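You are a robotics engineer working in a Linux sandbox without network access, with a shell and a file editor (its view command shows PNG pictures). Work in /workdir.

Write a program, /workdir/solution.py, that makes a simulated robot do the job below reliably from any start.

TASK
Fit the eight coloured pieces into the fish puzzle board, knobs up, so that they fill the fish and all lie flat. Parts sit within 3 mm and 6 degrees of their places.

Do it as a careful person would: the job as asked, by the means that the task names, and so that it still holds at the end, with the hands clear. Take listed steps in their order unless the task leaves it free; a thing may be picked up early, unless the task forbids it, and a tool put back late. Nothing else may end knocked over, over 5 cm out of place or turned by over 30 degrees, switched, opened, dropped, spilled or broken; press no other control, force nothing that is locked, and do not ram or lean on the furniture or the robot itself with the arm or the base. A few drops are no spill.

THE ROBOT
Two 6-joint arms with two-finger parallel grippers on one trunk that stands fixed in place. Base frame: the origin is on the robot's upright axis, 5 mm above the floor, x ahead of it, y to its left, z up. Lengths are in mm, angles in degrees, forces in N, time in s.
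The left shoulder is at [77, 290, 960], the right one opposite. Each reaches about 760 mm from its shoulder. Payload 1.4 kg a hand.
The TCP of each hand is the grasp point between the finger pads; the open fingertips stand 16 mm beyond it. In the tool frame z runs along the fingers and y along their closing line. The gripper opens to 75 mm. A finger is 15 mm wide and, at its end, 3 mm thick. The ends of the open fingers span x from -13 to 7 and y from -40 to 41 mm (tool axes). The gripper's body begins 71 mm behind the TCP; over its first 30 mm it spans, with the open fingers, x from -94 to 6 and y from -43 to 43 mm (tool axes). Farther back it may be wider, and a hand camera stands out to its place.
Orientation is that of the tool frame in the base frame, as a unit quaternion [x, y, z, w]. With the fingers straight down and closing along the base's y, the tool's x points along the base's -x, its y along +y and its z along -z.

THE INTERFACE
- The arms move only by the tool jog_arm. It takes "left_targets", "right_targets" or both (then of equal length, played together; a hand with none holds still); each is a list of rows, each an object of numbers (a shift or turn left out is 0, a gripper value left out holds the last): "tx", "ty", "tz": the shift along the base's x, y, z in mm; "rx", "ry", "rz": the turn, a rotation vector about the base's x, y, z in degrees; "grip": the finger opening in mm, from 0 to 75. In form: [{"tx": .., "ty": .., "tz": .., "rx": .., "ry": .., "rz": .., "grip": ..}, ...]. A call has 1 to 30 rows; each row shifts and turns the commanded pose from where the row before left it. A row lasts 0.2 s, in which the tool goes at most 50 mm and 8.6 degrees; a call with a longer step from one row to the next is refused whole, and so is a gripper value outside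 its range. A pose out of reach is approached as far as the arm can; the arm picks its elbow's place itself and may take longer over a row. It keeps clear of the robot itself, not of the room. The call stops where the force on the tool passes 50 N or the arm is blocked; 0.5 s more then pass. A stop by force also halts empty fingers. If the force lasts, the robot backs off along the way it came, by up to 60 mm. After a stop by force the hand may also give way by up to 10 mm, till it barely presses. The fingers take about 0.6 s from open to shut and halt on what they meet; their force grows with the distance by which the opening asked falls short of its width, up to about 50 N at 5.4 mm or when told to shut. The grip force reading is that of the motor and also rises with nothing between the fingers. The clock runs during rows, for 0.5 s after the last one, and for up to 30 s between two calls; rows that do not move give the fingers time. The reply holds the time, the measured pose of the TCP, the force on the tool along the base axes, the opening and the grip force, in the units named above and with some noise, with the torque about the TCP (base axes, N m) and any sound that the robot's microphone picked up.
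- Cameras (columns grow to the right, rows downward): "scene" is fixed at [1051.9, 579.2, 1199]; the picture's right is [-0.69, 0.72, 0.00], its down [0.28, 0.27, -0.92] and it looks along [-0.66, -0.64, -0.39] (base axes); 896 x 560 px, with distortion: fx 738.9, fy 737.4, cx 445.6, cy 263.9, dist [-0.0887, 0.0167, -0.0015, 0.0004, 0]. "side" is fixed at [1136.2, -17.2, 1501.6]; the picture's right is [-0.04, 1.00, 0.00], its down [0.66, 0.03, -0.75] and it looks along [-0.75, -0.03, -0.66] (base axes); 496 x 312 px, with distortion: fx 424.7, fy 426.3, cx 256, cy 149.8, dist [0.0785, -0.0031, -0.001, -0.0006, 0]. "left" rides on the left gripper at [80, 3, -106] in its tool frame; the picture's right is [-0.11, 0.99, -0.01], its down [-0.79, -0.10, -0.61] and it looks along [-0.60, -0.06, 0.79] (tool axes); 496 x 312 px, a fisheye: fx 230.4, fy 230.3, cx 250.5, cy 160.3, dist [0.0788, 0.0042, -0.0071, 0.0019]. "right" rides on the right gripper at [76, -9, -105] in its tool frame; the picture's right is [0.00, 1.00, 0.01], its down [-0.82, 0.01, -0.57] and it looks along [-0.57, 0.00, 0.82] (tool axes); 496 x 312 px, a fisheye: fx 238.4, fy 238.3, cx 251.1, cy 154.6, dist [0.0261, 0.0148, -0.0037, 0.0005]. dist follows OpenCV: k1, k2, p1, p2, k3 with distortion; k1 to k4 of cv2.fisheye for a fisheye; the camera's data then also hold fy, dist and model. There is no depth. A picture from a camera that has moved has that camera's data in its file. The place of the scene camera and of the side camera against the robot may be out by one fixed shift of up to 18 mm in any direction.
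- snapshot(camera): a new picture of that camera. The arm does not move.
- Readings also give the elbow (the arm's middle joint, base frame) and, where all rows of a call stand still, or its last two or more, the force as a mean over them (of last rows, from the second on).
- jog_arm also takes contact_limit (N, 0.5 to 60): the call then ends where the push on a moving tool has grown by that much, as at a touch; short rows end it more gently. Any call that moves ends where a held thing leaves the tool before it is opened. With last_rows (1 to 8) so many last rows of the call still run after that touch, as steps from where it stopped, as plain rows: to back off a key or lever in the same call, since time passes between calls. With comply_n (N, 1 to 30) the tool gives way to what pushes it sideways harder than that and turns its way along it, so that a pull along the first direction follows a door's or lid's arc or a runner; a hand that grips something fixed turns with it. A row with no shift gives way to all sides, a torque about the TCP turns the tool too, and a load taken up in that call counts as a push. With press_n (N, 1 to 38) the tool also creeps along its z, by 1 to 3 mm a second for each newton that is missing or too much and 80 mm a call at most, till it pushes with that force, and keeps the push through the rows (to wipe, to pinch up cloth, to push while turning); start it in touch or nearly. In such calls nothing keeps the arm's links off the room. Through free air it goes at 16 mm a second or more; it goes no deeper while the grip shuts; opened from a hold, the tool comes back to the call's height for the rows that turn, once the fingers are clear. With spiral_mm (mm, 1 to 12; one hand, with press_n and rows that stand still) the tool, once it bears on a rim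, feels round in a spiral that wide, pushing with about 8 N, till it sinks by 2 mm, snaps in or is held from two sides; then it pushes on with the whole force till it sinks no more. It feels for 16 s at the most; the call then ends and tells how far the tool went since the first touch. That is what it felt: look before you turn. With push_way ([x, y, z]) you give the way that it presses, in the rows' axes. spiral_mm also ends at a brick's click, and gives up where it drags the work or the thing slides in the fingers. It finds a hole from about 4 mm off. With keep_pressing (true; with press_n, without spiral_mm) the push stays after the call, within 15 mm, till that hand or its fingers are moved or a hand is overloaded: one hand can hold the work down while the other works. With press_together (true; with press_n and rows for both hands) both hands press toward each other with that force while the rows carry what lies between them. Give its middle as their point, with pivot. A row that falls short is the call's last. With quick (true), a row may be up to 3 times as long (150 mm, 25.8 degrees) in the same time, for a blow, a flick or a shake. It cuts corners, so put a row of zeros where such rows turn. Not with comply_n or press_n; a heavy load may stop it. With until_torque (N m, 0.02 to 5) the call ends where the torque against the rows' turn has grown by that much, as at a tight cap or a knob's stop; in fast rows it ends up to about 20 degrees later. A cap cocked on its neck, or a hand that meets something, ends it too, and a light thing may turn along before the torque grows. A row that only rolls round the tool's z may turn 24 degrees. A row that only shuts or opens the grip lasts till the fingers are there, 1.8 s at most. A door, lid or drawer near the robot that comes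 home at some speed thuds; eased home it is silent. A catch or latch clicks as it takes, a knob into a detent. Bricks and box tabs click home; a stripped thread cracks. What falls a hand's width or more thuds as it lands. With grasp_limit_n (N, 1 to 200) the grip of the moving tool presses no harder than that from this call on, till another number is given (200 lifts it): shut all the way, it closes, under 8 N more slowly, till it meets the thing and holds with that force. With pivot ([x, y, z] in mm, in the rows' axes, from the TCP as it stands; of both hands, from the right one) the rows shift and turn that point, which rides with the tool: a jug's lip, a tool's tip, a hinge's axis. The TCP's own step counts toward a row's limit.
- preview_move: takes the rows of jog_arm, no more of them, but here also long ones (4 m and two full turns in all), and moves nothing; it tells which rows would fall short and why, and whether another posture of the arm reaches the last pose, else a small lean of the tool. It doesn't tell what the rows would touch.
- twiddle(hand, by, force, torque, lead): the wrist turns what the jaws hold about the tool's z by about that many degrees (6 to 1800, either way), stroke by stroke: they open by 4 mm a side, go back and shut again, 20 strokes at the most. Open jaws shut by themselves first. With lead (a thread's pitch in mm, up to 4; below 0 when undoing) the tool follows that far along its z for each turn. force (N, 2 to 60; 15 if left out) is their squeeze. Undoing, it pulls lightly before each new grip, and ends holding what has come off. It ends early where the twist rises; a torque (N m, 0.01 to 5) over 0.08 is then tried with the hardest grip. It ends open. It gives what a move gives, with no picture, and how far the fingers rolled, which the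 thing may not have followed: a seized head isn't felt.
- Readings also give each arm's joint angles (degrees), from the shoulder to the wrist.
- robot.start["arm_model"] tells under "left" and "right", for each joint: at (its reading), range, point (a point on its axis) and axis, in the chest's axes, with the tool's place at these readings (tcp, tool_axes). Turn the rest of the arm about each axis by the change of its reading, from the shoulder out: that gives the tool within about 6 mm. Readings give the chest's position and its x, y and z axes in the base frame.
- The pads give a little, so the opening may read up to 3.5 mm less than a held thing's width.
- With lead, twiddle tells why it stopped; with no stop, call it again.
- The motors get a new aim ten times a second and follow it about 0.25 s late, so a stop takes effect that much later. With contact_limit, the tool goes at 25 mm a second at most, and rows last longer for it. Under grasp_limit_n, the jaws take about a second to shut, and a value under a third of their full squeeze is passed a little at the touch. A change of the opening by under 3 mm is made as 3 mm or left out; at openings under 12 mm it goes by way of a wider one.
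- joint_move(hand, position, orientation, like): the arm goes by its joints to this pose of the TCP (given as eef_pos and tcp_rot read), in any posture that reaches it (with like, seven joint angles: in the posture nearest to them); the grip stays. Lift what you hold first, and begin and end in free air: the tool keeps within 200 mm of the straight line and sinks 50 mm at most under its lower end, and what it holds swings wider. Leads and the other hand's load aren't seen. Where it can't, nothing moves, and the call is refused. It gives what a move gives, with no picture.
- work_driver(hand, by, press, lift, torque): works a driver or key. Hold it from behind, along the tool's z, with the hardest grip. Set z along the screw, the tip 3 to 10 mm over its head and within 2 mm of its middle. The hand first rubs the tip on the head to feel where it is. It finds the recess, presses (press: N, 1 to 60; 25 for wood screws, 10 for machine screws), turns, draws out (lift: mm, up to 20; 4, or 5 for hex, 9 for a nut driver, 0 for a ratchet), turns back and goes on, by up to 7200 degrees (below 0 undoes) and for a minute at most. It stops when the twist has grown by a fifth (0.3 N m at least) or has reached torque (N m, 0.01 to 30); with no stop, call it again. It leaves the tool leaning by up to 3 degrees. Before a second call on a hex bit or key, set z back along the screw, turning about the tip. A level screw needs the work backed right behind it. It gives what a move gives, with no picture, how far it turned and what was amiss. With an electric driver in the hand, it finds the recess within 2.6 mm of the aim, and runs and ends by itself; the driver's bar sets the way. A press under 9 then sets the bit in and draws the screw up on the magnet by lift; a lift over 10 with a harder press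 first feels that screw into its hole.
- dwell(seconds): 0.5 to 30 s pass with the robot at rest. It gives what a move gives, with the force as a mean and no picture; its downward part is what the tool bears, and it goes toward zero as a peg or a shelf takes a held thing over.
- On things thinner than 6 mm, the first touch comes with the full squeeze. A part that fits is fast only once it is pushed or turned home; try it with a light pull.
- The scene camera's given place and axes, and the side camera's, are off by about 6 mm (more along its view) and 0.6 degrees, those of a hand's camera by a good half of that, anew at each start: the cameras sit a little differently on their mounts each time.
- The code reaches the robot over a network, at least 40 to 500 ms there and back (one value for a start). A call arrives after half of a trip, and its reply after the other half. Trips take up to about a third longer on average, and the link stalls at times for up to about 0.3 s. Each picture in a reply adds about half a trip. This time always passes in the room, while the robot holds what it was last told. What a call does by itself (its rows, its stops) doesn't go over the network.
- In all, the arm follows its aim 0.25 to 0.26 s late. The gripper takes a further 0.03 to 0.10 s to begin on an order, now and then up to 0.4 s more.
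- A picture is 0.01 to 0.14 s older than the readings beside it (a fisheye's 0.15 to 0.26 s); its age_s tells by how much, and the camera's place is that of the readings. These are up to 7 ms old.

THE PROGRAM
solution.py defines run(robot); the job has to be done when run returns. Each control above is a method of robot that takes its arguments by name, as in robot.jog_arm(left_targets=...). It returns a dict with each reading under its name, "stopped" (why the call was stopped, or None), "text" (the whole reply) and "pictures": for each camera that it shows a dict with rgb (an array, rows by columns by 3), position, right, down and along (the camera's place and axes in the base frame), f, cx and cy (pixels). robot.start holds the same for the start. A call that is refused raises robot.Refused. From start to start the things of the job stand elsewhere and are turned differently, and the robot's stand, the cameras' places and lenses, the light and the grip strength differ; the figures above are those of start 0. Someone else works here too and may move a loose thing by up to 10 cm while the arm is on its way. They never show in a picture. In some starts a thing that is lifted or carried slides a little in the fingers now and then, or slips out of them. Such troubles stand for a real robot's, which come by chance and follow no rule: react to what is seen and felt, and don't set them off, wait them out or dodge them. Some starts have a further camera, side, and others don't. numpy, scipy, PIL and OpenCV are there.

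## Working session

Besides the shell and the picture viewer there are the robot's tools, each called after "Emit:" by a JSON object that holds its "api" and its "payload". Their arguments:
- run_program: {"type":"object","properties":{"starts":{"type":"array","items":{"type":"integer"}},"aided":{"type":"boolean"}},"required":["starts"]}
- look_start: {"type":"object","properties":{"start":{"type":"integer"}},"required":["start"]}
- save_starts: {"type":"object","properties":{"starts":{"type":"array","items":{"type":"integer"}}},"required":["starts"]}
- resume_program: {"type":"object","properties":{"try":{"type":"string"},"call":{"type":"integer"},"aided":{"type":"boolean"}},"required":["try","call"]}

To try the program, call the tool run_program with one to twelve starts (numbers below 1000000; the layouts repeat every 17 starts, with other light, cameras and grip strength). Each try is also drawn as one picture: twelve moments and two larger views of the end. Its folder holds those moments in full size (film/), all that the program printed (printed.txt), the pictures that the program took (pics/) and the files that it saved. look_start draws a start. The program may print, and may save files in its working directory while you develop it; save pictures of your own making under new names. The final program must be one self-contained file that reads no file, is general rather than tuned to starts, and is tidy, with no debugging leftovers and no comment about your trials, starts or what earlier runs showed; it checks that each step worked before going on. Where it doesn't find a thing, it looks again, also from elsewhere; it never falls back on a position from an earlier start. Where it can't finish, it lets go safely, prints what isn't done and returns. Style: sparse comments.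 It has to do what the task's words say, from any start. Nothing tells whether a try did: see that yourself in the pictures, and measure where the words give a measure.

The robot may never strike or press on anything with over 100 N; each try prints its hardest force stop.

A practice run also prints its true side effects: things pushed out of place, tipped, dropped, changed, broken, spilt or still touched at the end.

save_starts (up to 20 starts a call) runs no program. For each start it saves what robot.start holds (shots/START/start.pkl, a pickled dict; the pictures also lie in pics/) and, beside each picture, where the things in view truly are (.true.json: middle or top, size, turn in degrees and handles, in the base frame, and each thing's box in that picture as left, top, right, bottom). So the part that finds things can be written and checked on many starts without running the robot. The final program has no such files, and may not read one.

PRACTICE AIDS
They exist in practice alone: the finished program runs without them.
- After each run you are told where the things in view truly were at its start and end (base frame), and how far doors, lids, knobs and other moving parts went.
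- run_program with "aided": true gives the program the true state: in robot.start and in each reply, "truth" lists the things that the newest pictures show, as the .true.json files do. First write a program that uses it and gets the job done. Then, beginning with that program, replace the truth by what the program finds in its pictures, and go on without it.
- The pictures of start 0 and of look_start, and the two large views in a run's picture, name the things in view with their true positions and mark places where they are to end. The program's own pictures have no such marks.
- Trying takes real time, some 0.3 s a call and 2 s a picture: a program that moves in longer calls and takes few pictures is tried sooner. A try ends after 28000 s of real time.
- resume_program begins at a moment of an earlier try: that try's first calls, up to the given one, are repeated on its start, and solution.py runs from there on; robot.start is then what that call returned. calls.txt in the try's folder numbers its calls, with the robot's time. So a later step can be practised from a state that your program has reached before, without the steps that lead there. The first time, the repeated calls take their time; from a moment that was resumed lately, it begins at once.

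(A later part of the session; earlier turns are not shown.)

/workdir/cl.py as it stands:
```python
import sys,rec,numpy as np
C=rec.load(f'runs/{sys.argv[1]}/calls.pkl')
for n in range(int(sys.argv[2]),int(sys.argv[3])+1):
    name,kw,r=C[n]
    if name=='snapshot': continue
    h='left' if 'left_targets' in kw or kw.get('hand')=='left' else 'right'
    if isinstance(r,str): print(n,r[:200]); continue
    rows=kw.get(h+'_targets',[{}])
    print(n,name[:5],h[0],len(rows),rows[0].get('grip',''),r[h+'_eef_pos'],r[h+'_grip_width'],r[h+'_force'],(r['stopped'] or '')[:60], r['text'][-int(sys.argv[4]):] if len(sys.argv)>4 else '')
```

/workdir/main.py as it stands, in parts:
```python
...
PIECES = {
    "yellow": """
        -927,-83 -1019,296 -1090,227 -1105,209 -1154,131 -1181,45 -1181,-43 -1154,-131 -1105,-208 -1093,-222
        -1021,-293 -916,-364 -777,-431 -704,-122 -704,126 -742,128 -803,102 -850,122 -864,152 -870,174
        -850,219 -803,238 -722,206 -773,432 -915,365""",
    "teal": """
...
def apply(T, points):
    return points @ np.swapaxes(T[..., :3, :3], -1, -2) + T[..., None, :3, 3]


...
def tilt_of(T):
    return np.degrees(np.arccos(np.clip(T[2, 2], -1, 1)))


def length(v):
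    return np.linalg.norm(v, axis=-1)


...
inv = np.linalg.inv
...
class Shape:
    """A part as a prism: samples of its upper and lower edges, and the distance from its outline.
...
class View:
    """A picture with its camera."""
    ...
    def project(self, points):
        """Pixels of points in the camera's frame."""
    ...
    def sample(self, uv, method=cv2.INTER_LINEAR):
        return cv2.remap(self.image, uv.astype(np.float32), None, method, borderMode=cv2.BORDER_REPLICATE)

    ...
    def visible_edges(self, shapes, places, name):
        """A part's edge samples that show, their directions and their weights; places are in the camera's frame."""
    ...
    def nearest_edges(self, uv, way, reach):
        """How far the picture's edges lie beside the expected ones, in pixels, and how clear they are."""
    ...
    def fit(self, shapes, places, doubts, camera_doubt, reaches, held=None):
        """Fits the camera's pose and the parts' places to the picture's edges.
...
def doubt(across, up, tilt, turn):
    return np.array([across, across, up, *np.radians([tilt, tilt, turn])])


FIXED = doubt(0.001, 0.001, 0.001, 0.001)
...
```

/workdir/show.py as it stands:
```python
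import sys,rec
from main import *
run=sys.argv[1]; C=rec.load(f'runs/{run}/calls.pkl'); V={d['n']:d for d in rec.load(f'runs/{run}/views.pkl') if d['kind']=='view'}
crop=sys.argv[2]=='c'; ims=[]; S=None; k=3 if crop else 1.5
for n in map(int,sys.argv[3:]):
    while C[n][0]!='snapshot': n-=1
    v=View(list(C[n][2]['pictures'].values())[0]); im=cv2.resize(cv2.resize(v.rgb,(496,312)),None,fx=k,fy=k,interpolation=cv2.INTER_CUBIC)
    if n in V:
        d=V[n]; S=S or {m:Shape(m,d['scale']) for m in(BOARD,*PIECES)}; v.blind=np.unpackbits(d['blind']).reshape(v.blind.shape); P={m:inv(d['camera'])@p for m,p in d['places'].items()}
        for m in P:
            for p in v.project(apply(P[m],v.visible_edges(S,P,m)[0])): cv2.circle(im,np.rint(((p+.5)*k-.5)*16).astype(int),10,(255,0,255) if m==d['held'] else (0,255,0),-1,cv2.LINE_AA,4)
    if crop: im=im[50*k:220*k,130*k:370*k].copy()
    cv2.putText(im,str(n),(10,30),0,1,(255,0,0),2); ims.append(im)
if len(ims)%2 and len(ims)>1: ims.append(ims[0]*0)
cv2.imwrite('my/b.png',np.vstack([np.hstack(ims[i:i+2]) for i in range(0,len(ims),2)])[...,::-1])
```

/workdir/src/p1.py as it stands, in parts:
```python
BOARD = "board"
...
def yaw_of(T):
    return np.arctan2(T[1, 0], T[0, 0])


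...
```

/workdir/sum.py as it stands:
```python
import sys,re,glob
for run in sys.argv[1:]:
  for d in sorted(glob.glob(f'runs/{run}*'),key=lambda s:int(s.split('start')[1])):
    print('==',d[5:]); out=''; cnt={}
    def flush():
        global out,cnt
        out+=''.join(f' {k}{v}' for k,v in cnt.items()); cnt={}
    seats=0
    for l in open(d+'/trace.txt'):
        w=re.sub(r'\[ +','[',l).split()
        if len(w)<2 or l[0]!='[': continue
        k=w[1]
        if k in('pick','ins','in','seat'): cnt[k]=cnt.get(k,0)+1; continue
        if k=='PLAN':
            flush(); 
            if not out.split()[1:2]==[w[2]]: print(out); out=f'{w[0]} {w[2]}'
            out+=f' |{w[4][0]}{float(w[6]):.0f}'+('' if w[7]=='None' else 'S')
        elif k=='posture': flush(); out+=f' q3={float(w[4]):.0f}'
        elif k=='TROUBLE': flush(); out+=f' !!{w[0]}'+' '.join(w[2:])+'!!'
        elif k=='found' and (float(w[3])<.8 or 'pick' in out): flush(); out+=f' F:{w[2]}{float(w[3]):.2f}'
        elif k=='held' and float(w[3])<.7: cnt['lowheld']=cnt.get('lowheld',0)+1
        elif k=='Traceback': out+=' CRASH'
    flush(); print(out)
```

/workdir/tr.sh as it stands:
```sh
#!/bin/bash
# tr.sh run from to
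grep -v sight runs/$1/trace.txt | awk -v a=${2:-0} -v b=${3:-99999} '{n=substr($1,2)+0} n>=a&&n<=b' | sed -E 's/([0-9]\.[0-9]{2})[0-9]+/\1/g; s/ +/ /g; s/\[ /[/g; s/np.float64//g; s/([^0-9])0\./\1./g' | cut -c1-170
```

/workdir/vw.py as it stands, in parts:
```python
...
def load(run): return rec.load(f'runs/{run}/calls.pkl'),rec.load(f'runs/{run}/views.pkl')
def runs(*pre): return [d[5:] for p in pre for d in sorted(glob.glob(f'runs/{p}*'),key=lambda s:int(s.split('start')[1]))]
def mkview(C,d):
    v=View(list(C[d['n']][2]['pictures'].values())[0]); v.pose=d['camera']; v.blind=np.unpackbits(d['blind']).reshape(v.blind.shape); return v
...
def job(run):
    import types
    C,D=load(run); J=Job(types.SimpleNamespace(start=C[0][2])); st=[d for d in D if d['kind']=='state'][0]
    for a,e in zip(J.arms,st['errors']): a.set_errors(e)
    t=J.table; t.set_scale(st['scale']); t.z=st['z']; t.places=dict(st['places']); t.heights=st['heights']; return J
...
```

```bash
cd /workdir && cp -r src src_v3; python sum.py 025 | cut -c1-200; grep -n "STOP\|TROUBLE" runs/025_*/trace.txt | cut -c1-150
```

```text
== 025_start3
 F:white0.77
[58] yellow |l36 pick4 q3=61 ins44 lowheld1 in3 seat1
[176] teal |r26 pick2 q3=59 ins25 in2 seat1
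[250] white |r21 pick2 q3=73 ins19 in2 seat1
[309] orange |l8S pick2 |r36 pick2 q3=86 ins10 in2 seat1
[370] blue |r0 pick2 q3=68 ins21 in1 seat1
[430] red |r0 pick2 q3=74 ins18 lowheld1 in2 seat1
[488] green |r31S pick2 |r26 pick2 q3=68 ins25 in1 seat1
[574] purple |l8S pick2 |r0 pick3 q3=89 ins6 in1 seat11
== 025_start5

[59] yellow |r26S pick2 |r36 pick3 q3=61 ins7 in3 seat1
[117] teal |l8S pick2 |r26 pick3 q3=67 ins13 in3 seat1
[190] white |l15S pick4 |r31 pick2 q3=62 ins14 in1 seat1
[260] orange |r21 pick1 q3=68 ins10 in2 seat1
[298] blue |r0 pick3 q3=71 ins18 in2 seat1
[356] red |l21 pick2 q3=64 ins108 in2 seat1
[596] green |r0 pick2 q3=73 ins12 in1 seat1
[639] purple |l-10 pick1 q3=52 ins17 lowheld1 in3 seat11
== 025_start11

[59] yellow |r0 pick3 q3=91 ins6 in2 seat1
[94] teal |r31S pick4 |r0 pick2 q3=90 ins4 in2 seat1
[146] white |r0 pick2 q3=83 ins12 in1 seat1
[189] orange |r8 pick2 q3=70 ins11 in1 seat2
[233] blue |r15 pick4 q3=66 ins21 lowheld1 in3 seat4
[314] red |r26 pick2 q3=70 ins18 in1 seat1
[369] green |l36S pick2 |r0 pick3 q3=67 ins18 lowheld2 in2 seat1
[449] purple |l8S pick2 !![459]the left arm stopped: stopped in row 1 (left hand): the force on the tool passed its limit at 50 N (the readings are from after the stop); the commanded pose is now the 
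[546] teal |r0 pick5 lowheld1 q3=92 ins5 in1 seat11 F:teal0.84 |r0 pick1 !![601]lost sight of the teal piece!! F:teal0.83 |r0 pick2 lowheld2 q3=27 lowheld2 ins108 !![839]the teal piece does not go in!
[859] yellow |r0 pick3 q3=83 ins44 lowheld1 in3 seat1 F:teal0.89
[981] teal |r-10 pick2 q3=87 ins3 in3 lowheld2 seat10
== 025_start12

[58] yellow |l8S pick2 |r21 pick2 q3=70 ins12 in2 seat1
[121] teal |r-10 pick2 lowheld1 q3=54 ins180 !![504]the teal piece does not go in!! seat2 F:teal0.83 |r26 pick2 q3=57 ins4 in2 seat1
[550] white |l8S pick2 |r31S pick4 |r0 pick2 q3=69 ins5 in1 seat1
[620] orange |r0 pick2 q3=67 ins6 lowheld2 in2 seat2
[656] blue |r0 pick2 q3=62 ins5 in1 seat1
[686] red |l8S pick2 |r0 pick2 q3=65 ins10 in1 seat1
[744] green |r26 pick2 q3=66 ins16 in1 seat1
[794] purple |r0 pick2 q3=78 ins11 in1 seat10
== 025_start13

[61] yellow |r8 pick1 q3=73 ins8 in3 seat1
[101] teal |l15S pick2 |r0 pick2 q3=74 ins11 in2 seat3
[172] white |r0 pick2 q3=93 ins8 in1 seat1
[206] orange |r0 pick2 q3=77 ins8 in2 seat1
[244] blue |r0 pick2 q3=83 ins14 in1 seat1
[290] red |l8S pick2 |r0 pick3 q3=76 ins9 in1 seat1
[350] green |l8S pick3 |r0 pick2 !![382]the right arm stopped: stopped in row 9 (right hand): the held thing left the tool; the commanded pose is now the measured one!! seat9 F:green0.84 |r8 pick1 q3=
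[439] purple |r0 pick2 q3=112 ins7 in1 seat9
== 025_start14
 F:teal0.80
[60] yellow |l15 !![63]lost sight of the yellow piece!! |r0 pick4 q3=131 ins4 in1 seat1
[101] teal |l15 pick2 q3=70 ins13 in2 seat1
[150] white |r0 pick1 q3=124 ins12 in1 seat1
[192] orange |r0 pick2 q3=104 ins9 in3 seat1
[235] blue |r0 pick2 q3=104 ins11 in1 seat1
[277] red |r0 pick1 q3=79 ins26 in1 seat1
[345] green |l0 pick2 q3=70 ins10 in1 seat1
[384] purple |l8S pick2 |r0 pick2 q3=108 ins6 in1 seat18 F:teal0.82
[470] teal |r0 pick2 lowheld1 q3=116 ins10 in2 seat12
runs/025_start11/trace.txt:225:[458] STOP .8]
runs/025_start11/trace.txt:232:[459] TROUBLE the left arm stopped: stopped in row 1 (left hand): the force on the tool passed its limit at 50 N (the r
runs/025_start11/trace.txt:309:[601] TROUBLE lost sight of the teal piece
runs/025_start11/trace.txt:433:[839] TROUBLE the teal piece does not go in
runs/025_start12/trace.txt:253:[504] TROUBLE the teal piece does not go in
runs/025_start13/trace.txt:174:[381] STOP dth: 0.0
runs/025_start13/trace.txt:182:[382] TROUBLE the right arm stopped: stopped in row 9 (right hand): the held thing left the tool; the commanded pose is
runs/025_start14/trace.txt:36:[63] TROUBLE lost sight of the yellow piece
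```

```bash
cd /workdir && ./tr.sh 025_start11 447 612 | grep -v "^[a-z]"; python cl.py 025_start11 450 470
```

```text
[449] seat green .84 [.07 -.41 -.53] .97 [-.01 -.81 -.84 -.54 -.81 .06] -.19
[449] PLAN purple 3.0 left lean 7.99 [360. 56.]
[455] pick [.23 -.26 -2.83 .64 .13 .06] .87 .31
[457] pick [1.29 .3 2.38 .91 -.29 .12] .92 -.36
[458] STOP .8]
[459] TROUBLE the left arm stopped: stopped in row 1 (left hand): the force on the tool passed its limit at 50 N (the readings are from after the stop); the commanded pos
[463] found purple .93 (array([419.2 , 441.79, 758.73]), (.0))
[463] PLAN purple 3.0 left lean 7.99 [360. 56.]
[469] pick [-. .77 -4.61 .84 -.17 .3 ] .91 .49
[471] pick [-1.41 -.59 -1.15 .91 -.12 .13] .94 -.07
[473] pick [.76 .39 -1.69 1.19 -.58 .16] .92 .09
[475] pick [1.12 .58 1.2 1.51 -.8 .01] .95 .18
[477] held purple .91 0 [.06 -.15 -.01 .02 .05 .07] 10.8
[480] held purple .93 0 [-.16 -.14 -.08 -.07 .07 -.61] 10.8
[485] PLAN purple .05 right lean 7.01e-15 None
[491] pick [-1.41 1.2 -3.46 .35 .42 .24] .91 -2.24
[493] pick [-1.78 -1.08 -1.76 .03 .27 .31] .88 -2.82
[495] pick [.48 .97 1.82 .76 -.6 .14] .88 -2.98
[497] held purple .9 0 [.21 -.2 .02 .03 -. -.36] 10.9
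[500] held purple .88 0 [-. -.22 -.13 -.02 -.04 .23] 10.9
[500] posture [10.49 49.72 74.94 57.82 91.11 85.4 ]
[502] held purple .88 0 [-.06 .04 -.05 -.11 .06 .06] 10.9
[502] ins [-.63 -.84 -14.69 .48 .04 .18] gap -.42 clear 4.4 sh .98 .89 0 0
[504] ins [.56 .21 -10.97 .67 -.3 -.05] gap -.00 clear .5 sh .99 .82 0 0
[506] ins [-.01 .08 -10.87 .64 -.21 . ] gap .40 clear .5 sh .99 .81 0 0
[508] held purple .75 0 [-. .14 .05 .06 .13 -.05] 10.9
[508] ins [-1.11 -.38 -10.04 .47 -.19 -.06] gap -.66 clear -.3 sh .98 .77 0 0
[510] held purple .72 0 [-.1 .03 .02 .13 .11 -.12] 10.9
[510] ins [-.38 .12 -9.96 .43 -.53 -.05] gap .02 clear -.4 sh .98 .73 0 0
[512] ins [1.48 1.31 -7.85 .54 -.8 -.28] gap -1.11 clear 2.2 sh .98 .99 0 0
[514] ins [.88 .46 -7.98 .31 -.7 .14] gap .01 clear 2.4 sh 1.00 .99 0 0
[516] ins [.29 .06 -8.05 .18 -.52 -.15] gap .54 clear 2.6 sh .99 .99 0 0
[518] ins [1.15 .2 -4.92 .28 -.81 .01] gap -.13 clear -.7 sh .99 .99 0 0
[520] ins [.14 -.03 -4.91 .29 -.57 -.01] gap .76 clear -.6 sh .99 .98 0 0
[522] ins [.12 .03 -3.23 .28 -.66 -.02] gap .75 clear -2.3 sh .99 .98 0 0
[524] held purple .71 0 [.21 -.34 -.17 .26 .03 -.13] 10.9
[524] in [.31 .48 -.85 -.01 -.93 .27]
[528] seat purple .87 [-.7 -.64 -1.29] .9 [-.87 -.18 .62 .3 1.52 -1.96] 2.06
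[532] seat yellow .95 [-.33 -.99 1.36] .97 [-.75 -2.44 3.23 -1.22 -.28 .92] 3.98
[532] seat teal .81 [-.11 -1. -.15] .9 [-1.05 -2.45 1.99 -1.62 -1.25 -.71] 3.40
[532] seat white .97 [-.94 -.3 -.05] .99 [-1.09 -.84 1.26 .26 1.44 .63] 1.77
[532] seat orange .82 [-.8 .07 .03] .92 [-2.06 -1.07 2.54 -1.19 -1.56 -.85] 3.56
[532] seat blue .92 [-.94 -.32 -.27] .93 [-.79 -.38 -.13 -.95 -.12 -.78] .71
[532] seat red .96 [-1.35 -.11 .53] .98 [-.46 .61 -.32 .81 -1.03 .15] .66
[532] seat green .81 [-1.22 -.79 .87] .87 [-1.2 -.93 .29 .74 -.33 .55] .53
[532] seat purple .85 [-1.07 .63 .25] .96 [-.43 .34 -.82 .41 -1.33 -1.12] -.17
[535] seat teal .75 [-.06 -.94 -.12] .89 [-1.36 -3.2 4.17 -3.99 -1.37 -.57] 6.68
[538] seat teal .68 [-.32 -1.03 -.17] .87 [-.29 -3.39 4.5 -3.93 1.23 .25] 6.50
[542] seat orange .86 [-.5 -.29 .53] .87 [-.6 .03 .84 .03 -.67 .35] 1.06
[546] found teal .81 (array([418.3 , -82.88, 783.25]), (10.37))
[546] PLAN teal .05 right lean 7.01e-15 None
[552] pick [6.69 -1.87 -5.11 -5.23 .07 -2.7 ] .64 5.44
[554] pick [7.82 -2.73 -8.76 -12.09 5.28 -5.6 ] .61 8.95
[556] pick [8.37 -3.02 -10.91 -15.33 2.04 -2.8 ] .68 10.07
[558] pick [8.07 -3.44 -12.34 -16.78 1.46 -1.16] .62 10.79
[560] pick [-.97 -.22 1.26 -1.88 -.36 2.71] .64 3.78
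[562] held teal .54 4 [-1.31 1.67 3.05 -.09 .14 .45] 10.7
[565] held teal .84 0 [.34 .13 -.42 .2 .04 -.41] 10.7
[565] posture [22.98 40.71 92.03 48.25 89.31 90.87]
[567] held teal .85 0 [-.05 .06 -.19 .25 -.03 .14] 10.7
[567] ins [-1.68 .75 -15.09 -.14 .18 -.14] gap -1.38 clear 4.9 sh .87 .86 0 0
[569] ins [.65 .9 -10.34 -.16 -.75 .46] gap -.57 clear -.3 sh .88 .84 0 0
[571] held teal .73 0 [.04 .1 -.19 .22 .05 .16] 10.7
[571] ins [-.26 -.06 -10.12 -.81 -.56 -.1 ] gap .11 clear -.6 sh .88 .75 0 0
[573] ins [.59 .8 -6.23 -.73 -.97 -.28] gap 1.27 clear .2 sh .90 .94 0 0
[575] ins [.19 .18 -3.47 -1.04 -1.3 .2 ] gap .74 clear -2.9 sh .88 .92 0 0
[577] in [-.3 .2 -1.36 -1.08 -1.3 .07]
[581] seat teal .82 [.88 -.46 -.17] .86 [-.6 1.51 4.5 2.34 -1.38 .57] 5.98
[585] seat yellow .94 [.6 -.52 1.55] .96 [.27 -1.55 2.43 -.84 .45 1.27] 2.80
[585] seat teal .8 [.57 -.32 -.21] .86 [-.4 -1.42 1.96 -.2 -1.44 -.82] 2.89
[585] seat white .96 [.22 .27 .32] .99 [.27 .17 .1 .52 1.18 .68] .68
[585] seat orange .91 [-.33 -.06 -.72] .94 [-.1 -.06 -.02 -.73 -.95 -1.13] .60
[585] seat blue .91 [-.46 -.32 -1.04] .9 [-.09 -.33 .34 .74 -1.3 -.32] .98
[585] seat red .92 [-.57 -.16 .45] .94 [-.07 .62 .02 .91 -.76 .04] .93
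[585] seat green .85 [-.54 -.43 .39] .89 [-1.93 -2.07 2.67 1.29 .46 .74] 3.23
[585] seat purple .83 [-.85 .21 -1.32] .82 [-1.87 .36 2.02 .14 -.02 -.85] 2.08
[588] seat teal .77 [.67 -.19 -.35] .85 [-.13 -1.93 3.63 -1.28 -1.69 -.69] 5.16
[591] seat teal .68 [.42 .03 -.77] .86 [.62 -2.06 4.34 -1.9 .45 .02] 5.26
[594] found teal .84 (array([419.13, -77.19, 783.73]), (15.51))
[594] PLAN teal .05 right lean 7.01e-15 None
[599] pick [1. 3.92 -2.09 -.94 1.42 1.22] .51 2.06
[601] lost teal {'teal': (.49)}
[605] found teal .82 (array([419.31, -77.53, 783.07]), (15.87))
[605] PLAN teal .05 right lean 7.01e-15 None
[611] pick [-1.15 4.93 -5.61 -5.72 1.15 .22] .67 3.62
450 jog_a r 25 75.0 [250.5, -423.2, 973.2] 74.8 [3.3, -1.0, 1.3]  
451 joint l 1  [275.4, 418.0, 974.5] 74.6 [-0.3, -1.0, -0.2]  
452 jog_a l 10 32.0 [435.2, 433.8, 834.2] 32.3 [-5.7, -1.3, -0.1]  
454 jog_a l 8  [437.2, 431.6, 791.9] 32.3 [0.1, 1.3, 3.3]  
456 jog_a l 3  [436.5, 431.9, 787.2] 32.3 [-1.2, -0.6, -0.6]  
458 jog_a l 1 0.0 [438.3, 433.0, 791.1] 29.0 [2.0, 0.8, 0.8] stopped in row 1 (left hand): the force on the tool passed i 
459 joint l 1  [438.3, 433.1, 791.3] 29.0 [-0.8, -0.6, 0.2]  
460 jog_a l 9  [436.2, 430.6, 833.0] 29.0 [-0.3, 0.6, -4.1]  
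461 joint l 1  [435.4, 430.8, 831.8] 29.0 [-1.5, -0.5, 0.0]  
462 jog_a l 29 75.0 [441.1, 396.9, 952.8] 75.0 [7.4, 0.2, 0.7]  
464 joint l 1  [441.4, 397.1, 952.3] 75.0 [2.6, 0.0, 1.3]  
465 jog_a l 30 32.0 [436.5, 432.3, 831.5] 32.0 [5.3, 1.5, -1.3]  
466 jog_a l 1  [437.0, 433.0, 831.4] 32.0 [5.3, 0.7, -0.7]  
468 jog_a l 8  [436.3, 434.2, 793.2] 32.0 [0.9, -1.0, 3.1]  
470 jog_a l 3  [438.0, 434.5, 790.4] 32.0 [-1.4, -0.2, 0.3]  
```

View /workdir/runs/025_start11/film.png

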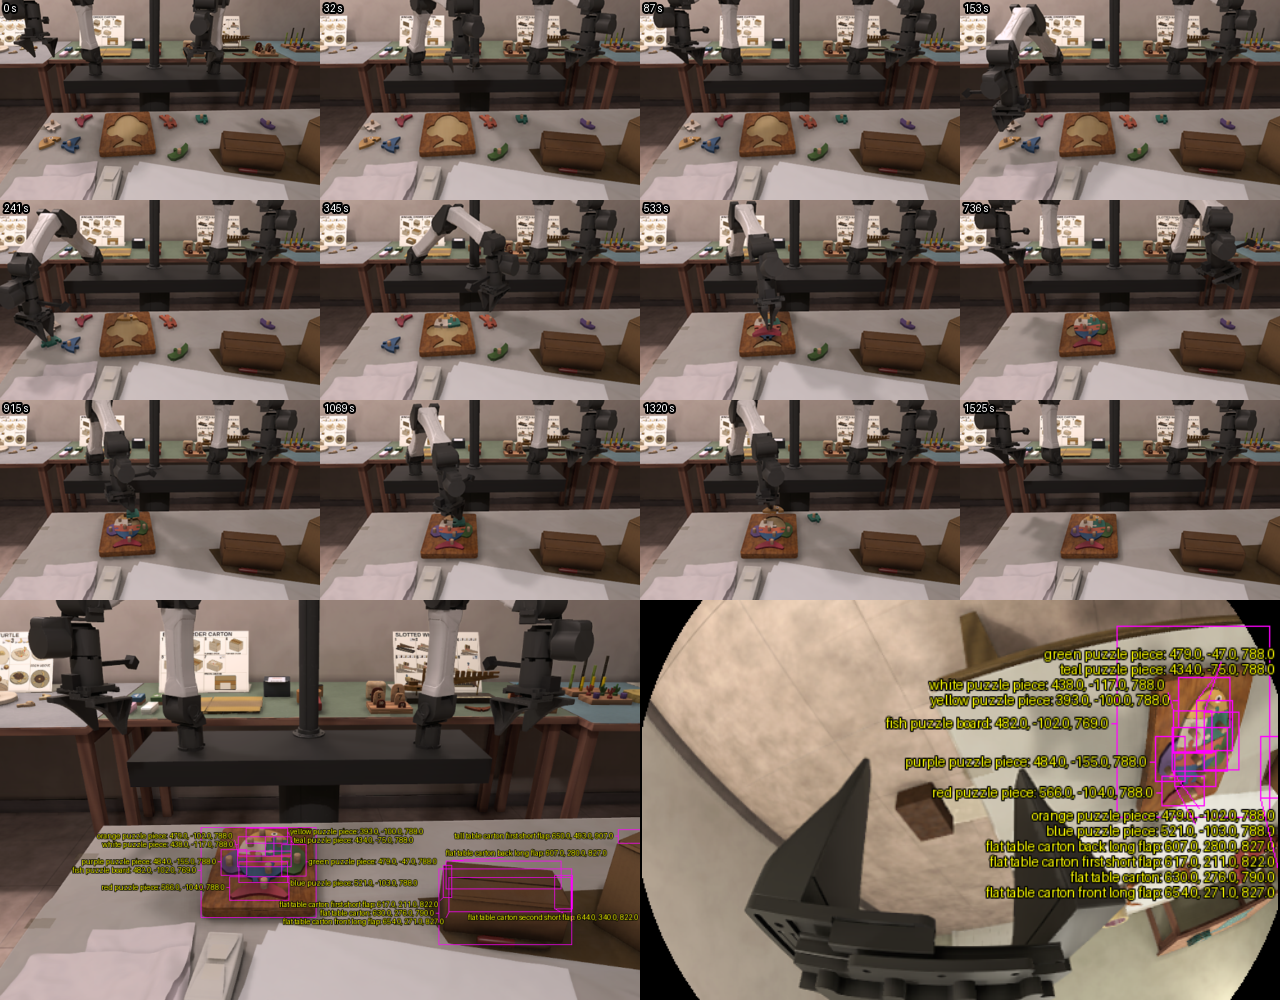

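```bash
cd /workdir && python - <<'E'
from vw import *
np.set_printoptions(suppress=True,precision=1)
C,D=load('025_start11'); last=None
for d in D:
    if d['kind']=='view' and BOARD in d['places']:
        p=d['places'][BOARD]; v=np.r_[p[:2,3],np.degrees(yaw_of(p))]
        if last is None or np.abs(v-last).max()>2.5: print(d['n'],d['held'],v,round(d['shares'][BOARD],2)); last=v
E
./tr.sh 025_start11 611 680 | grep -v "^[a-z]"; echo; ./tr.sh 025_start12 121 180
```

```text
74 yellow [ 470.6 -101.5    3.6] 0.92
76 yellow [ 466.6 -102.8    7.6] 0.9
84 yellow [ 469.4 -102.7    5.7] 0.93
94 None [ 471.6 -104.4    2.7] 0.92
130 teal [ 469.5 -104.7    5.4] 0.97
134 teal [ 469.9 -101.7    5.9] 0.95
146 None [ 468.2 -105.     2.8] 0.96
161 white [ 467.7 -102.9    5.7] 0.98
173 white [ 469.2 -106.     2.6] 0.97
175 white [ 469.2 -104.3    5.4] 0.96
204 orange [ 466.5 -106.4    7.4] 0.98
208 orange [ 469.  -104.6    5.7] 0.98
249 blue [ 468.8 -101.5    4.7] 0.98
265 blue [ 468.8 -104.1    5.7] 0.98
294 blue [ 469.1 -106.7    7.7] 0.99
307 None [ 469.4 -104.     5.7] 0.9
311 None [ 469.7 -106.9    8. ] 0.9
327 red [ 468.7 -101.7    4. ] 0.97
331 red [ 468.4 -105.3    5.5] 0.98
369 None [ 471.9 -102.     3.7] 1.0
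409 green [ 468.8 -102.3    5.9] 0.9
439 green [ 471.9 -103.4    7.5] 0.92
500 purple [ 472.  -108.5    7.5] 0.88
504 purple [ 469.6 -104.9    5.7] 0.99
535 None [ 470.5 -101.5    7.7] 0.99
538 None [ 469.8 -101.6    3.9] 1.0
542 None [ 471.8 -107.3    7.8] 0.91
567 teal [ 469.5 -101.6    8.2] 0.87
569 teal [ 470.  -100.3    5.5] 0.88
618 teal [ 463.9 -100.5    2.6] 0.98
620 teal [ 457.8 -100.5    3. ] 0.98
640 teal [461.3 -99.    3.9] 1.0
642 teal [463.9 -96.7   3.4] 1.0
646 teal [467.2 -95.    2.8] 1.0
650 teal [472.2 -91.    1.8] 1.0
652 teal [475.3 -89.3   1.3] 0.99
658 teal [479.8 -86.9   0.9] 1.0
666 teal [482.5 -86.4   0.6] 1.0
998 teal [485.4 -86.6   0.6] 0.99
[611] pick [-1.15 4.93 -5.61 -5.72 1.15 .22] .67 3.62
[613] pick [.9 .87 -.22 -7.18 .02 .34] .64 3.67
[615] held teal .55 23 [6.29 -4.52 -.38 -26.02 -33.24 -1.32] 10.8
[618] held teal .64 3 [.43 .57 6.87 .06 .01 -.62] 10.8
[618] posture [11.77 85.83 26.84 101.49 55.51 37.68]
[620] held teal .63 0 [-.06 .03 .06 .02 -. -.11] 10.8
[620] ins [41.89 30.81 -42.34 -1.15 -2.41 1.71] gap -12.69 clear 30.4 sh .98 .65 0 0
[622] ins [39.63 29.84 -42.76 -1. -1.99 1.58] gap -10.98 clear 31.1 sh .98 .64 0 0
[624] ins [30.35 27.17 -38.05 -1.23 .27 1.8 ] gap -17.95 clear 27.4 sh 1.00 .66 0 0
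[626] ins [27.83 24.96 -37.94 -3.04 1.55 1.13] gap -17.44 clear 26.2 sh 1.00 .69 0 0
[628] ins [24.35 23.31 -37.94 -2.8 1.43 1.04] gap -17.84 clear 26.3 sh .99 .72 0 0
[630] ins [21.01 21.58 -37.9 -2.6 1.46 1.41] gap -19.55 clear 26.3 sh 1.00 .71 0 0
[632] ins [19.21 20.33 -37.88 -2.49 1.39 1.93] gap -19.97 clear 26.4 sh 1.00 .69 0 0
[634] ins [15.92 17.38 -37.61 -2.59 2.12 1.06] gap -18.96 clear 25.7 sh 1.00 .68 0 0
[636] ins [16.04 17.19 -37.6 -2.45 1.91 .99] gap -18.88 clear 25.9 sh 1.00 .66 0 0
[638] ins [15.6 16.32 -37.53 -2.47 2.23 .29] gap -18.45 clear 25.6 sh 1.00 .65 0 0
[640] ins [15.1 15.48 -37.25 -2.46 2.82 -.39] gap -18.69 clear 25.0 sh 1.00 .63 0 0
[642] ins [12.51 14.37 -37.05 -2.72 3.38 -. ] gap -17.74 clear 24.5 sh 1.00 .60 0 0
[644] ins [11.11 13.47 -36.67 -2.82 4.19 -.07] gap -16.12 clear 23.6 sh 1.00 .63 0 0
[646] ins [7.86 12.24 -36.11 -3.02 5.56 -.7 ] gap -13.19 clear 22.3 sh 1.00 .60 0 0
[648] ins [5.8 11.32 -35.82 -3.1 6.19 -.85] gap -11.47 clear 21.7 sh 1.00 .71 0 0
[650] ins [4.43 10.82 -35.52 -3.42 6.91 -1.44] gap -11.17 clear 20.9 sh 1.00 .64 0 0
[652] ins [-3.63 8.13 -31.21 -3.91 8.89 -1.01] gap -8.62 clear 15.4 sh .99 .64 0 0
[654] ins [-3.76 7.68 -31.21 -3.78 8.44 -.87] gap -8.07 clear 15.7 sh 1.00 .59 0 0
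[656] held teal .65 20 [-2.39 2.38 .87 29.56 30.24 1.08] 10.8
[656] ins [-.74 5.34 -31.44 -32.32 -21.76 -5.75] gap -8.04 clear -2.6 sh 1.00 .83 0 0
[658] ins [-1.34 4.47 -31.76 -32.12 -22.16 -4.59] gap -7.19 clear -2.5 sh 1.00 .82 0 1
[660] ins [-1.89 3.47 -32.15 -32.12 -22.26 -3.13] gap -5.68 clear -2.3 sh 1.00 .85 0 0
[662] ins [-2.46 2.78 -32.35 -31.84 -22.65 -1.79] gap -5.40 clear -2.3 sh .99 .81 0 1
[664] ins [-3.67 .7 -33.55 -32.15 -22.97 -.38] gap -6.05 clear -1.5 sh 1.00 .80 0 2
[666] ins [-4.19 -.65 -34.35 -32.52 -22.99 .18] gap -6.43 clear -.8 sh 1.00 .79 0 3
[668] ins [-3.95 -.47 -34.36 -32.86 -22.67 -.45] gap -6.33 clear -.7 sh 1.00 .78 0 4
[670] ins [-4.43 -1.01 -34.6 -32.68 -22.77 .41] gap -6.58 clear -.5 sh 1.00 .77 0 5
[673] held teal .82 0 [-.02 -.1 -.01 .22 -.09 .03] 10.8
[673] ins [2.32 .64 -14.18 -.91 -.58 -.02] gap -2.53 clear 3.4 sh .97 .83 0 0
[675] ins [2.07 .62 -14.16 -1.03 -.55 -. ] gap -2.21 clear 3.3 sh .95 .81 0 1
[677] ins [2.04 .6 -14.09 -1.08 -.48 -.11] gap -2.14 clear 3.3 sh .95 .84 0 2
[679] ins [.35 1.02 -13.36 -.87 .2 -.22] gap -.75 clear 2.9 sh .90 .87 0 0

[121] seat yellow .94 [-.42 .01 .26] .94 [-.19 -.18 .39 -.19 .21 .38] .49
[121] PLAN teal 4.71 right lean -10.00 None
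[126] pick [-1.22 3.87 -3.37 -.84 .49 -.34] .84 -.67
[128] pick [.47 .56 .71 -2.68 .3 -.33] .81 -.88
[130] held teal .7 0 [.12 -.32 .08 .1 .06 -.39] 10.2
[134] held teal .66 3 [.2 1.88 2.88 -.11 -.01 -.41] 10.2
[134] posture [31.44 63.75 53.75 60.7 103.24 -105.05]
[136] held teal .71 0 [-.02 -.02 .04 -.04 -.01 -.12] 10.2
[136] ins [-1.01 -.47 -15.97 -.11 -.16 -.43] gap -.19 clear 6.1 sh .97 .74 0 0
[138] ins [-1.84 -1.12 -16.04 -.4 .12 .12] gap -1.27 clear 5.9 sh .96 .77 0 0
[140] ins [-1.22 -.68 -15.85 -.33 -.06 .12] gap -.54 clear 5.9 sh .96 .75 0 0
[142] ins [-1.11 -.63 -15.8 -.3 -.1 .13] gap -.42 clear 5.8 sh .95 .74 0 0
[144] ins [-1.14 -.67 -15.84 -.25 -.13 . ] gap -.41 clear 5.9 sh .96 .76 0 0
[146] ins [-1.21 -.62 -15.78 -.23 -.17 . ] gap -.44 clear 5.8 sh .96 .73 0 0
[148] ins [-1.2 -.52 -15.87 -.14 -.25 .03] gap -.46 clear 5.9 sh .96 .71 0 0
[150] ins [-1.32 -.47 -15.8 -.13 -.21 .02] gap -.58 clear 5.9 sh .96 .74 0 0
[152] ins [-1.38 -.43 -15.82 -.12 -.21 .05] gap -.66 clear 5.9 sh .96 .73 0 0
[154] ins [-1.43 -.44 -15.79 -.11 -.23 .04] gap -.69 clear 5.9 sh .96 .72 0 0
[156] ins [-1.45 -.48 -15.81 -.12 -.25 .05] gap -.70 clear 5.9 sh .96 .77 0 0
[158] ins [-1.44 -.47 -15.93 -.02 -.4 .07] gap -.70 clear 6.0 sh .96 .72 0 0
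[160] ins [-1.56 -.49 -15.9 .12 -.63 .1 ] gap -.81 clear 5.9 sh .96 .73 0 0
[162] ins [-1.62 -.44 -15.93 .14 -.66 .11] gap -.89 clear 5.9 sh .96 .70 0 0
[164] ins [-1.3 -.18 -16.16 .23 -.78 .11] gap -.67 clear 6.1 sh .96 .71 0 0
[166] ins [-1.31 -.09 -16.05 .28 -.85 .14] gap -.69 clear 5.9 sh .96 .73 0 0
[168] ins [-1.45 -.1 -16.17 .45 -1.01 .06] gap -.80 clear 6.0 sh .96 .73 0 0
[170] ins [-1.5 -.03 -16.25 .51 -1.05 .06] gap -.86 clear 6.0 sh .96 .73 0 0
[172] ins [-1.63 .02 -16.06 .55 -1.02 .07] gap -1.00 clear 5.8 sh .96 .73 0 0
[174] ins [-1.69 .15 -16.23 .59 -1.03 .11] gap -1.09 clear 6.0 sh .95 .73 0 0
[176] ins [-1.76 .11 -16.18 .59 -1.03 .13] gap -1.17 clear 5.9 sh .96 .74 0 0
[178] ins [-1.86 .16 -16.2 .72 -1.17 .17] gap -1.29 clear 5.9 sh .96 .72 0 0
[180] ins [-1.62 .51 -16.26 .85 -1.28 .14] gap -1.15 clear 5.9 sh .97 .75 0 0
```

```bash
cd /workdir && python show.py 025_start12 c 124 128 136 160 && ./tr.sh 025_start12 495 552; python cl.py 025_start12 133 150
```

```text
[496] ins [-.62 .31 -12.92 -.55 .2 .03] gap -.01 clear 2.7 sh .95 .76 0 0
[498] ins [-.67 .31 -12.92 -.53 .21 .03] gap -.04 clear 2.7 sh .95 .76 0 0
[500] ins [-.67 .33 -12.93 -.54 .2 .06] gap -.05 clear 2.7 sh .95 .76 0 0
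[502] ins [-.73 .33 -12.91 -.53 .22 .04] gap -.09 clear 2.7 sh .96 .76 0 0
[504] TROUBLE the teal piece does not go in
[508] held teal .76 0 [-.01 -.04 -. -.03 .01 -.15] 10.5
[518] seat yellow .9 [.67 -.18 1.67] .92 [-.01 -.05 -.59 .14 .9 1.7 ] -.19
[518] seat teal colour [.43 .33 .23] [.43 .33 .23]
[521] found teal .83 (array([385.36, -231.9 , 746.55]), (.0))
[521] PLAN teal 5.53 right lean 25.99 None
[526] pick [1.9 .9 -.14 .57 -.14 -.44] .84 .89
[528] pick [-.38 -.54 .09 .31 .5 .07] .84 .15
[530] held teal .84 0 [.04 .05 -.02 -.04 .09 -.14] 10.2
[534] held teal .91 0 [-.09 .16 -.01 -.09 .08 -.38] 10.2
[534] posture [25.81 60.03 57.06 49.1 113.32 57.51]
[536] held teal .88 0 [-.05 .07 .01 -.15 .01 -.05] 10.2
[536] ins [.33 -1.61 -15.26 -.48 -.35 -.47] gap -.64 clear 5.1 sh .97 .88 0 0
[538] held teal .77 0 [.03 .1 .03 -.38 .37 -.79] 10.2
[538] ins [1.4 .13 -9.04 -.39 -1.29 .51] gap -.69 clear -1.4 sh .96 .87 0 0
[540] ins [.14 -.14 -9.22 -.45 -1.34 .16] gap .43 clear -1.3 sh .97 .87 0 0
[542] ins [.3 .61 -3.28 -.28 -1.84 -.01] gap 1.16 clear -2.7 sh .96 .85 0 0
[544] in [-.16 -.73 -1.25 -.6 -1.87 -.28]
[546] in [.03 -.12 -1.16 -.49 -1.94 -.06]
[550] seat teal .91 [-.02 -.55 .8 ] .88 [-. -.59 -.02 -.38 .46 .59] .31
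[550] PLAN white 6.68 left lean 7.99 [360. 176.]
133 jog_a r 20  [544.4, -97.9, 830.3] 10.2 [9.6, 4.9, -1.4]  
135 jog_a r 7  [545.6, -96.0, 808.2] 10.2 [4.9, 2.7, -0.1]  
137 jog_a r 3  [546.3, -95.6, 807.4] 10.2 [-3.3, -2.3, 0.0]  
139 jog_a r 3  [545.9, -96.4, 807.2] 10.2 [-1.4, -1.7, 0.6]  
141 jog_a r 3  [546.1, -96.9, 807.0] 10.2 [-1.3, -2.3, 1.0]  
143 jog_a r 3  [546.1, -96.8, 807.0] 10.2 [-5.1, -3.4, 0.2]  
145 jog_a r 3  [546.3, -96.9, 807.1] 10.2 [-0.3, -0.2, 2.0]  
147 jog_a r 3  [546.2, -96.9, 807.2] 10.2 [-0.4, 0.4, 0.8]  
149 jog_a r 3  [546.2, -96.9, 807.2] 10.2 [4.7, 4.0, 2.0]  
```

View /workdir/my/b.png

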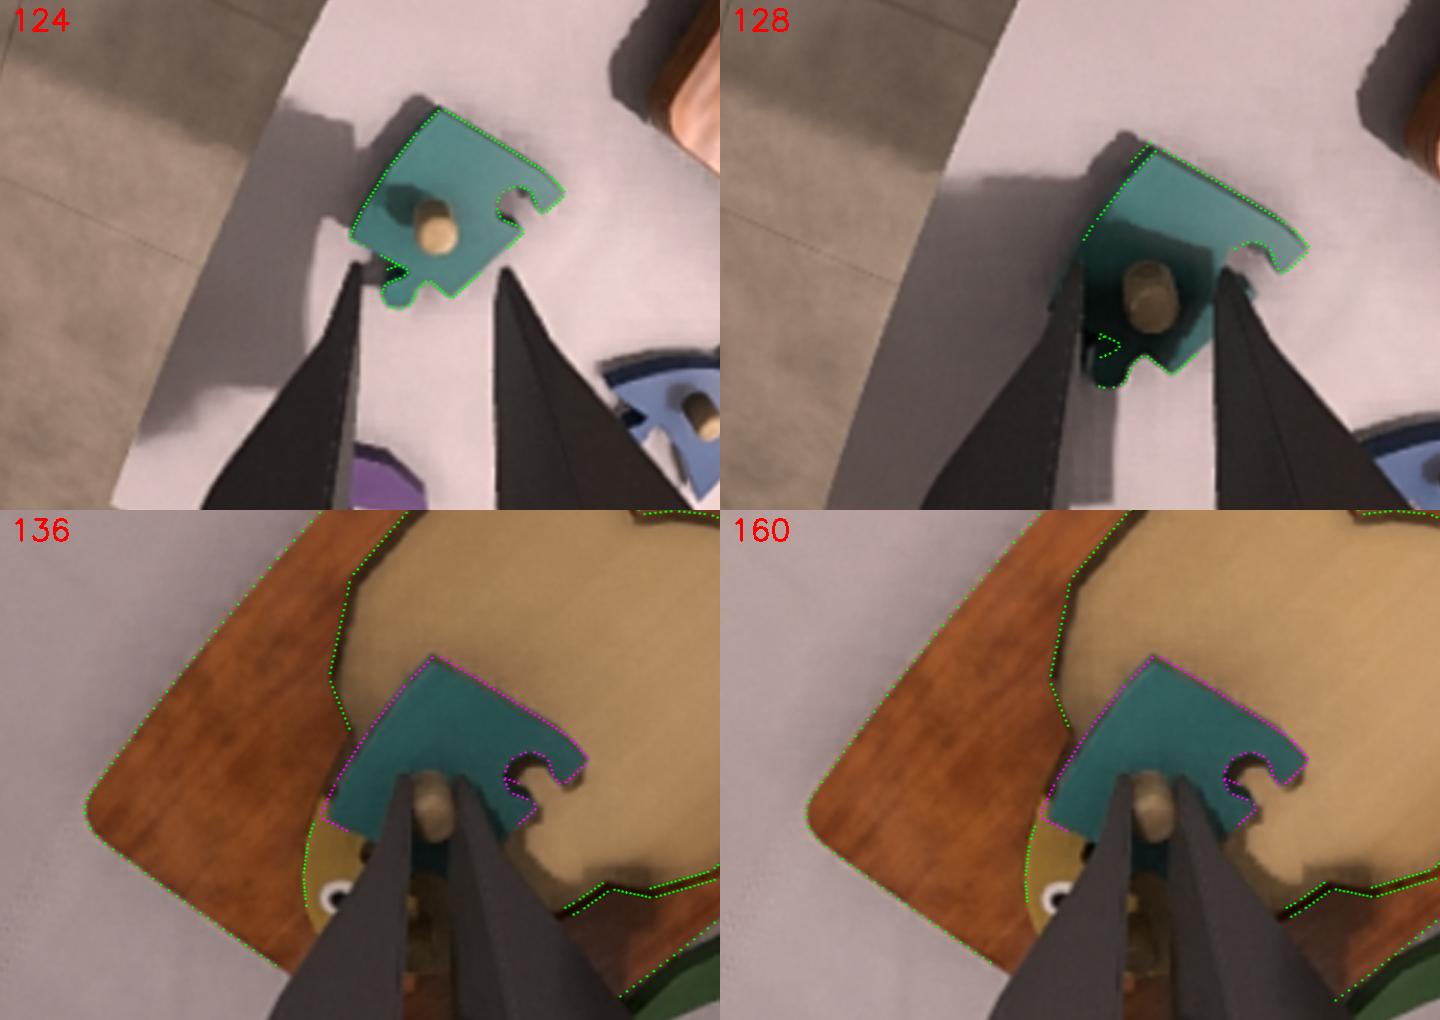

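```bash
cd /workdir
cat > t23.py <<'E'
from vw import *
import pickle,sys
from multiprocessing import Pool
def samples(v,S,P,name,reach=3.5):
    shape=S[name]; n=len(shape.upper)
    own,along,w=v.visible_edges(S,P,name)
    allp=np.r_[shape.upper,shape.lower]; idx=np.array([np.argmin(length(allp-p)) for p in own])
    uv=v.project(apply(P[name],allp)); way=v.project(apply(P[name],shape.upper+.1*shape.along))-uv[:n]
    side=((uv[n:]-uv[:n])*way[:,::-1]*[-1,1]).sum(1)/length(way)
    way=v.project(apply(P[name],own+.1*along))-uv[idx]; way/=length(way)[:,None]; nrm=way[:,::-1]*[-1,1]
    out=np.c_[along[:,1],-along[:,0],0*along[:,0]]
    ppm=((v.project(apply(P[name],own+.1*out))-uv[idx])*nrm).sum(1)*10
    s=side[idx%n]; narrow=(s>0)&(s<3.2)
    c=uv[idx]+nrm*(narrow*s/2)[:,None]
    off,cl=v.nearest_edges(c,way,2.5); off=off+narrow*s/2
    a=v.sample((uv[idx]-2*nrm)[None])[0]; b=v.sample((uv[idx]+nrm*(2+narrow*s)[:,None])[None])[0]
    return np.c_[idx,s,off,cl,ppm,a,b]
orig=View.visible_edges
def one(run):
    out=[]; J=job(run); S=J.table.shapes; C,D=load(run); k=0; lastheld=None
    for d in D:
        if d['kind']!='view' or d['n']>700: continue
        name=d['held'] or (None if BOARD in d['places'] else list(d['places'])[0])
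        k=k+1 if d['held'] else 0
        if not name or k>2 or d['shares'][name]<.7 or tilt_of(d['places'][name])>3: continue
        v=mkview(C,d)
        def ve(s,a,b,c):
            o,al,w=orig(s,a,b,c); return o,al,np.where(w<1,.001,1)
        View.visible_edges=ve
        db={m:FIXED for m in d['places']}; db[name]=doubt(3,3,.4,3)
        _,P,sh=v.fit(S,d['places'],db,FIXED,(3,2,2,2)); View.visible_edges=orig
        out.append((run,d['n'],name,bool(d['held']),P[name][2,3]-d['places'][name][2,3],samples(v,S,{m:inv(v.pose)@p for m,p in P.items()},name),J.table.scale))
    return out
if __name__=='__main__':
    with Pool(2) as p: R=sum(p.map(one,[r for r in runs('018','019','020','025') if r!='019_start2']),[])
    pickle.dump(R,open('my/edges.pkl','wb')); print(len(R))
E
OMP_NUM_THREADS=1 timeout 570 python t23.py && cat > t24.py <<'E'
import pickle,numpy as np
np.set_printoptions(suppress=True,precision=2,linewidth=200)
R=pickle.load(open('my/edges.pkl','rb'))
from main import *
for held in False,True:
  X=np.concatenate([r[5][r[5][:,0]<len(Shape(r[2],r[6]).upper)] if 0 else r[5] for r in R if r[3]==held]); X=X[X[:,3]>1]
  a,b=X[:,5:8],X[:,8:11]; con=((a-b)**3/(a+b+20)).sum(1)/(((a-b)**2).sum(1)+1)
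  print('held',held,len(X))
  for lo,hi in (-1,-.3),(-.3,-.1),(-.1,.1),(.1,.3),(.3,1):
    s=''
    for l,h in (-9,-1),(-1,0),(0,.5),(.5,1),(1,1.5),(1.5,2),(2,2.6),(2.6,3.2):
        m=(con>lo)&(con<=hi)&(X[:,1]>l)&(X[:,1]<h)
        s+=' | %4.1f %4.1f %4.1f'%tuple(np.percentile(X[m,2],[20,50,80]))
    print('%4.1f'%lo,s,m.sum())
for n in PIECES: print(n,[np.percentile([r[4] for r in R if r[2]==n and r[3]==h],[5,50,95]) for h in (0,1)])
E
python t24.py
```

```text
1106
held False 152512
-1.0  | -0.1 -0.0  0.1 | -0.1  0.0  0.2 |  0.0  0.3  0.6 |  0.3  0.5  0.8 |  0.2  0.6  1.1 |  0.4  1.2  1.7 |  0.9  1.8  2.3 |  0.9  2.6  3.0 822
-0.3  | -0.1  0.0  0.1 | -0.1  0.1  0.3 |  0.0  0.3  0.6 |  0.2  0.5  0.8 |  0.2  0.8  1.3 |  0.5  1.3  1.8 |  0.5  1.9  2.3 |  0.8  2.6  3.0 853
-0.1  | -0.2 -0.0  0.2 | -0.3 -0.0  0.2 | -0.3  0.1  0.4 | -0.3  0.1  0.8 | -0.2  0.7  1.3 | -0.3  0.2  1.6 | -0.2  0.4  2.0 | -0.2 -0.0  2.4 262
 0.1  | -0.2 -0.0  0.1 | -0.2 -0.0  0.1 | -0.3 -0.1  0.2 | -0.3 -0.0  0.4 | -0.3  0.1  0.6 | -0.2  0.0  0.6 | -0.2  0.0  0.6 | -0.2 -0.0  0.2 694
 0.3  | -0.1  0.0  0.2 | -0.1  0.0  0.3 | -0.2  0.0  0.2 | -0.2  0.1  0.5 | -0.2  0.1  0.4 | -0.1  0.2  0.5 | -0.1  0.1  0.3 | -0.1  0.1  0.4 688
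held True 60121
-1.0  | -0.2 -0.0  0.1 | -0.0  0.1  0.3 |  0.2  0.4  0.7 | -0.0  0.3  0.7 |  0.3  0.7  1.1 |  0.2  0.7  1.3 |  0.8  1.3  2.0 |  0.9  1.8  2.9 147
-0.3  | -0.2 -0.0  0.1 | -0.2  0.1  0.4 |  0.0  0.6  0.8 |  0.1  0.4  0.8 |  0.2  0.7  1.6 |  0.0  0.7  1.5 |  0.3  1.7  2.2 |  0.9  2.6  2.9 151
-0.1  | -0.3 -0.0  0.2 | -0.1  0.1  0.4 | -0.1  0.1  0.4 | -0.5  0.2  0.6 |  0.1  0.8  1.5 | -0.2  0.8  1.5 | -0.0  1.4  2.2 | -0.0  2.2  2.6 97
 0.1  | -0.2 -0.0  0.2 | -0.2 -0.0  0.3 | -0.3  0.1  0.5 | -0.0  0.4  0.9 | -0.2  0.4  1.2 | -0.1  0.0  1.2 | -0.2  0.1  1.2 | -0.1  0.5  2.4 231
 0.3  | -0.1  0.0  0.2 | -0.1  0.0  0.2 | -0.0  0.2  0.4 |  0.2  0.5  0.9 |  0.0  0.5  1.3 |  0.0  0.6  1.6 | -0.0  0.4  2.4 | -0.1  0.4  2.8 378
yellow [array([-0.17, -0.01,  0.11]), array([-0.33, -0.05,  0.34])]
teal [array([-0.33, -0.01,  0.17]), array([-0.86, -0.06,  0.64])]
white [array([-0.28, -0.01,  0.18]), array([-0.73,  0.01,  0.34])]
orange [array([-0.15,  0.01,  0.06]), array([-0.19,  0.01,  0.19])]
blue [array([-0.11, -0.01,  0.11]), array([-0.24, -0.04,  0.23])]
red [array([-0.18, -0.01,  0.13]), array([-0.51, -0.04,  0.25])]
green [array([-0.16,  0.  ,  0.16]), array([-0.61, -0.01,  0.37])]
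purple [array([-0.24, -0.  ,  0.31]), array([-1.12, -0.08,  0.15])]
```

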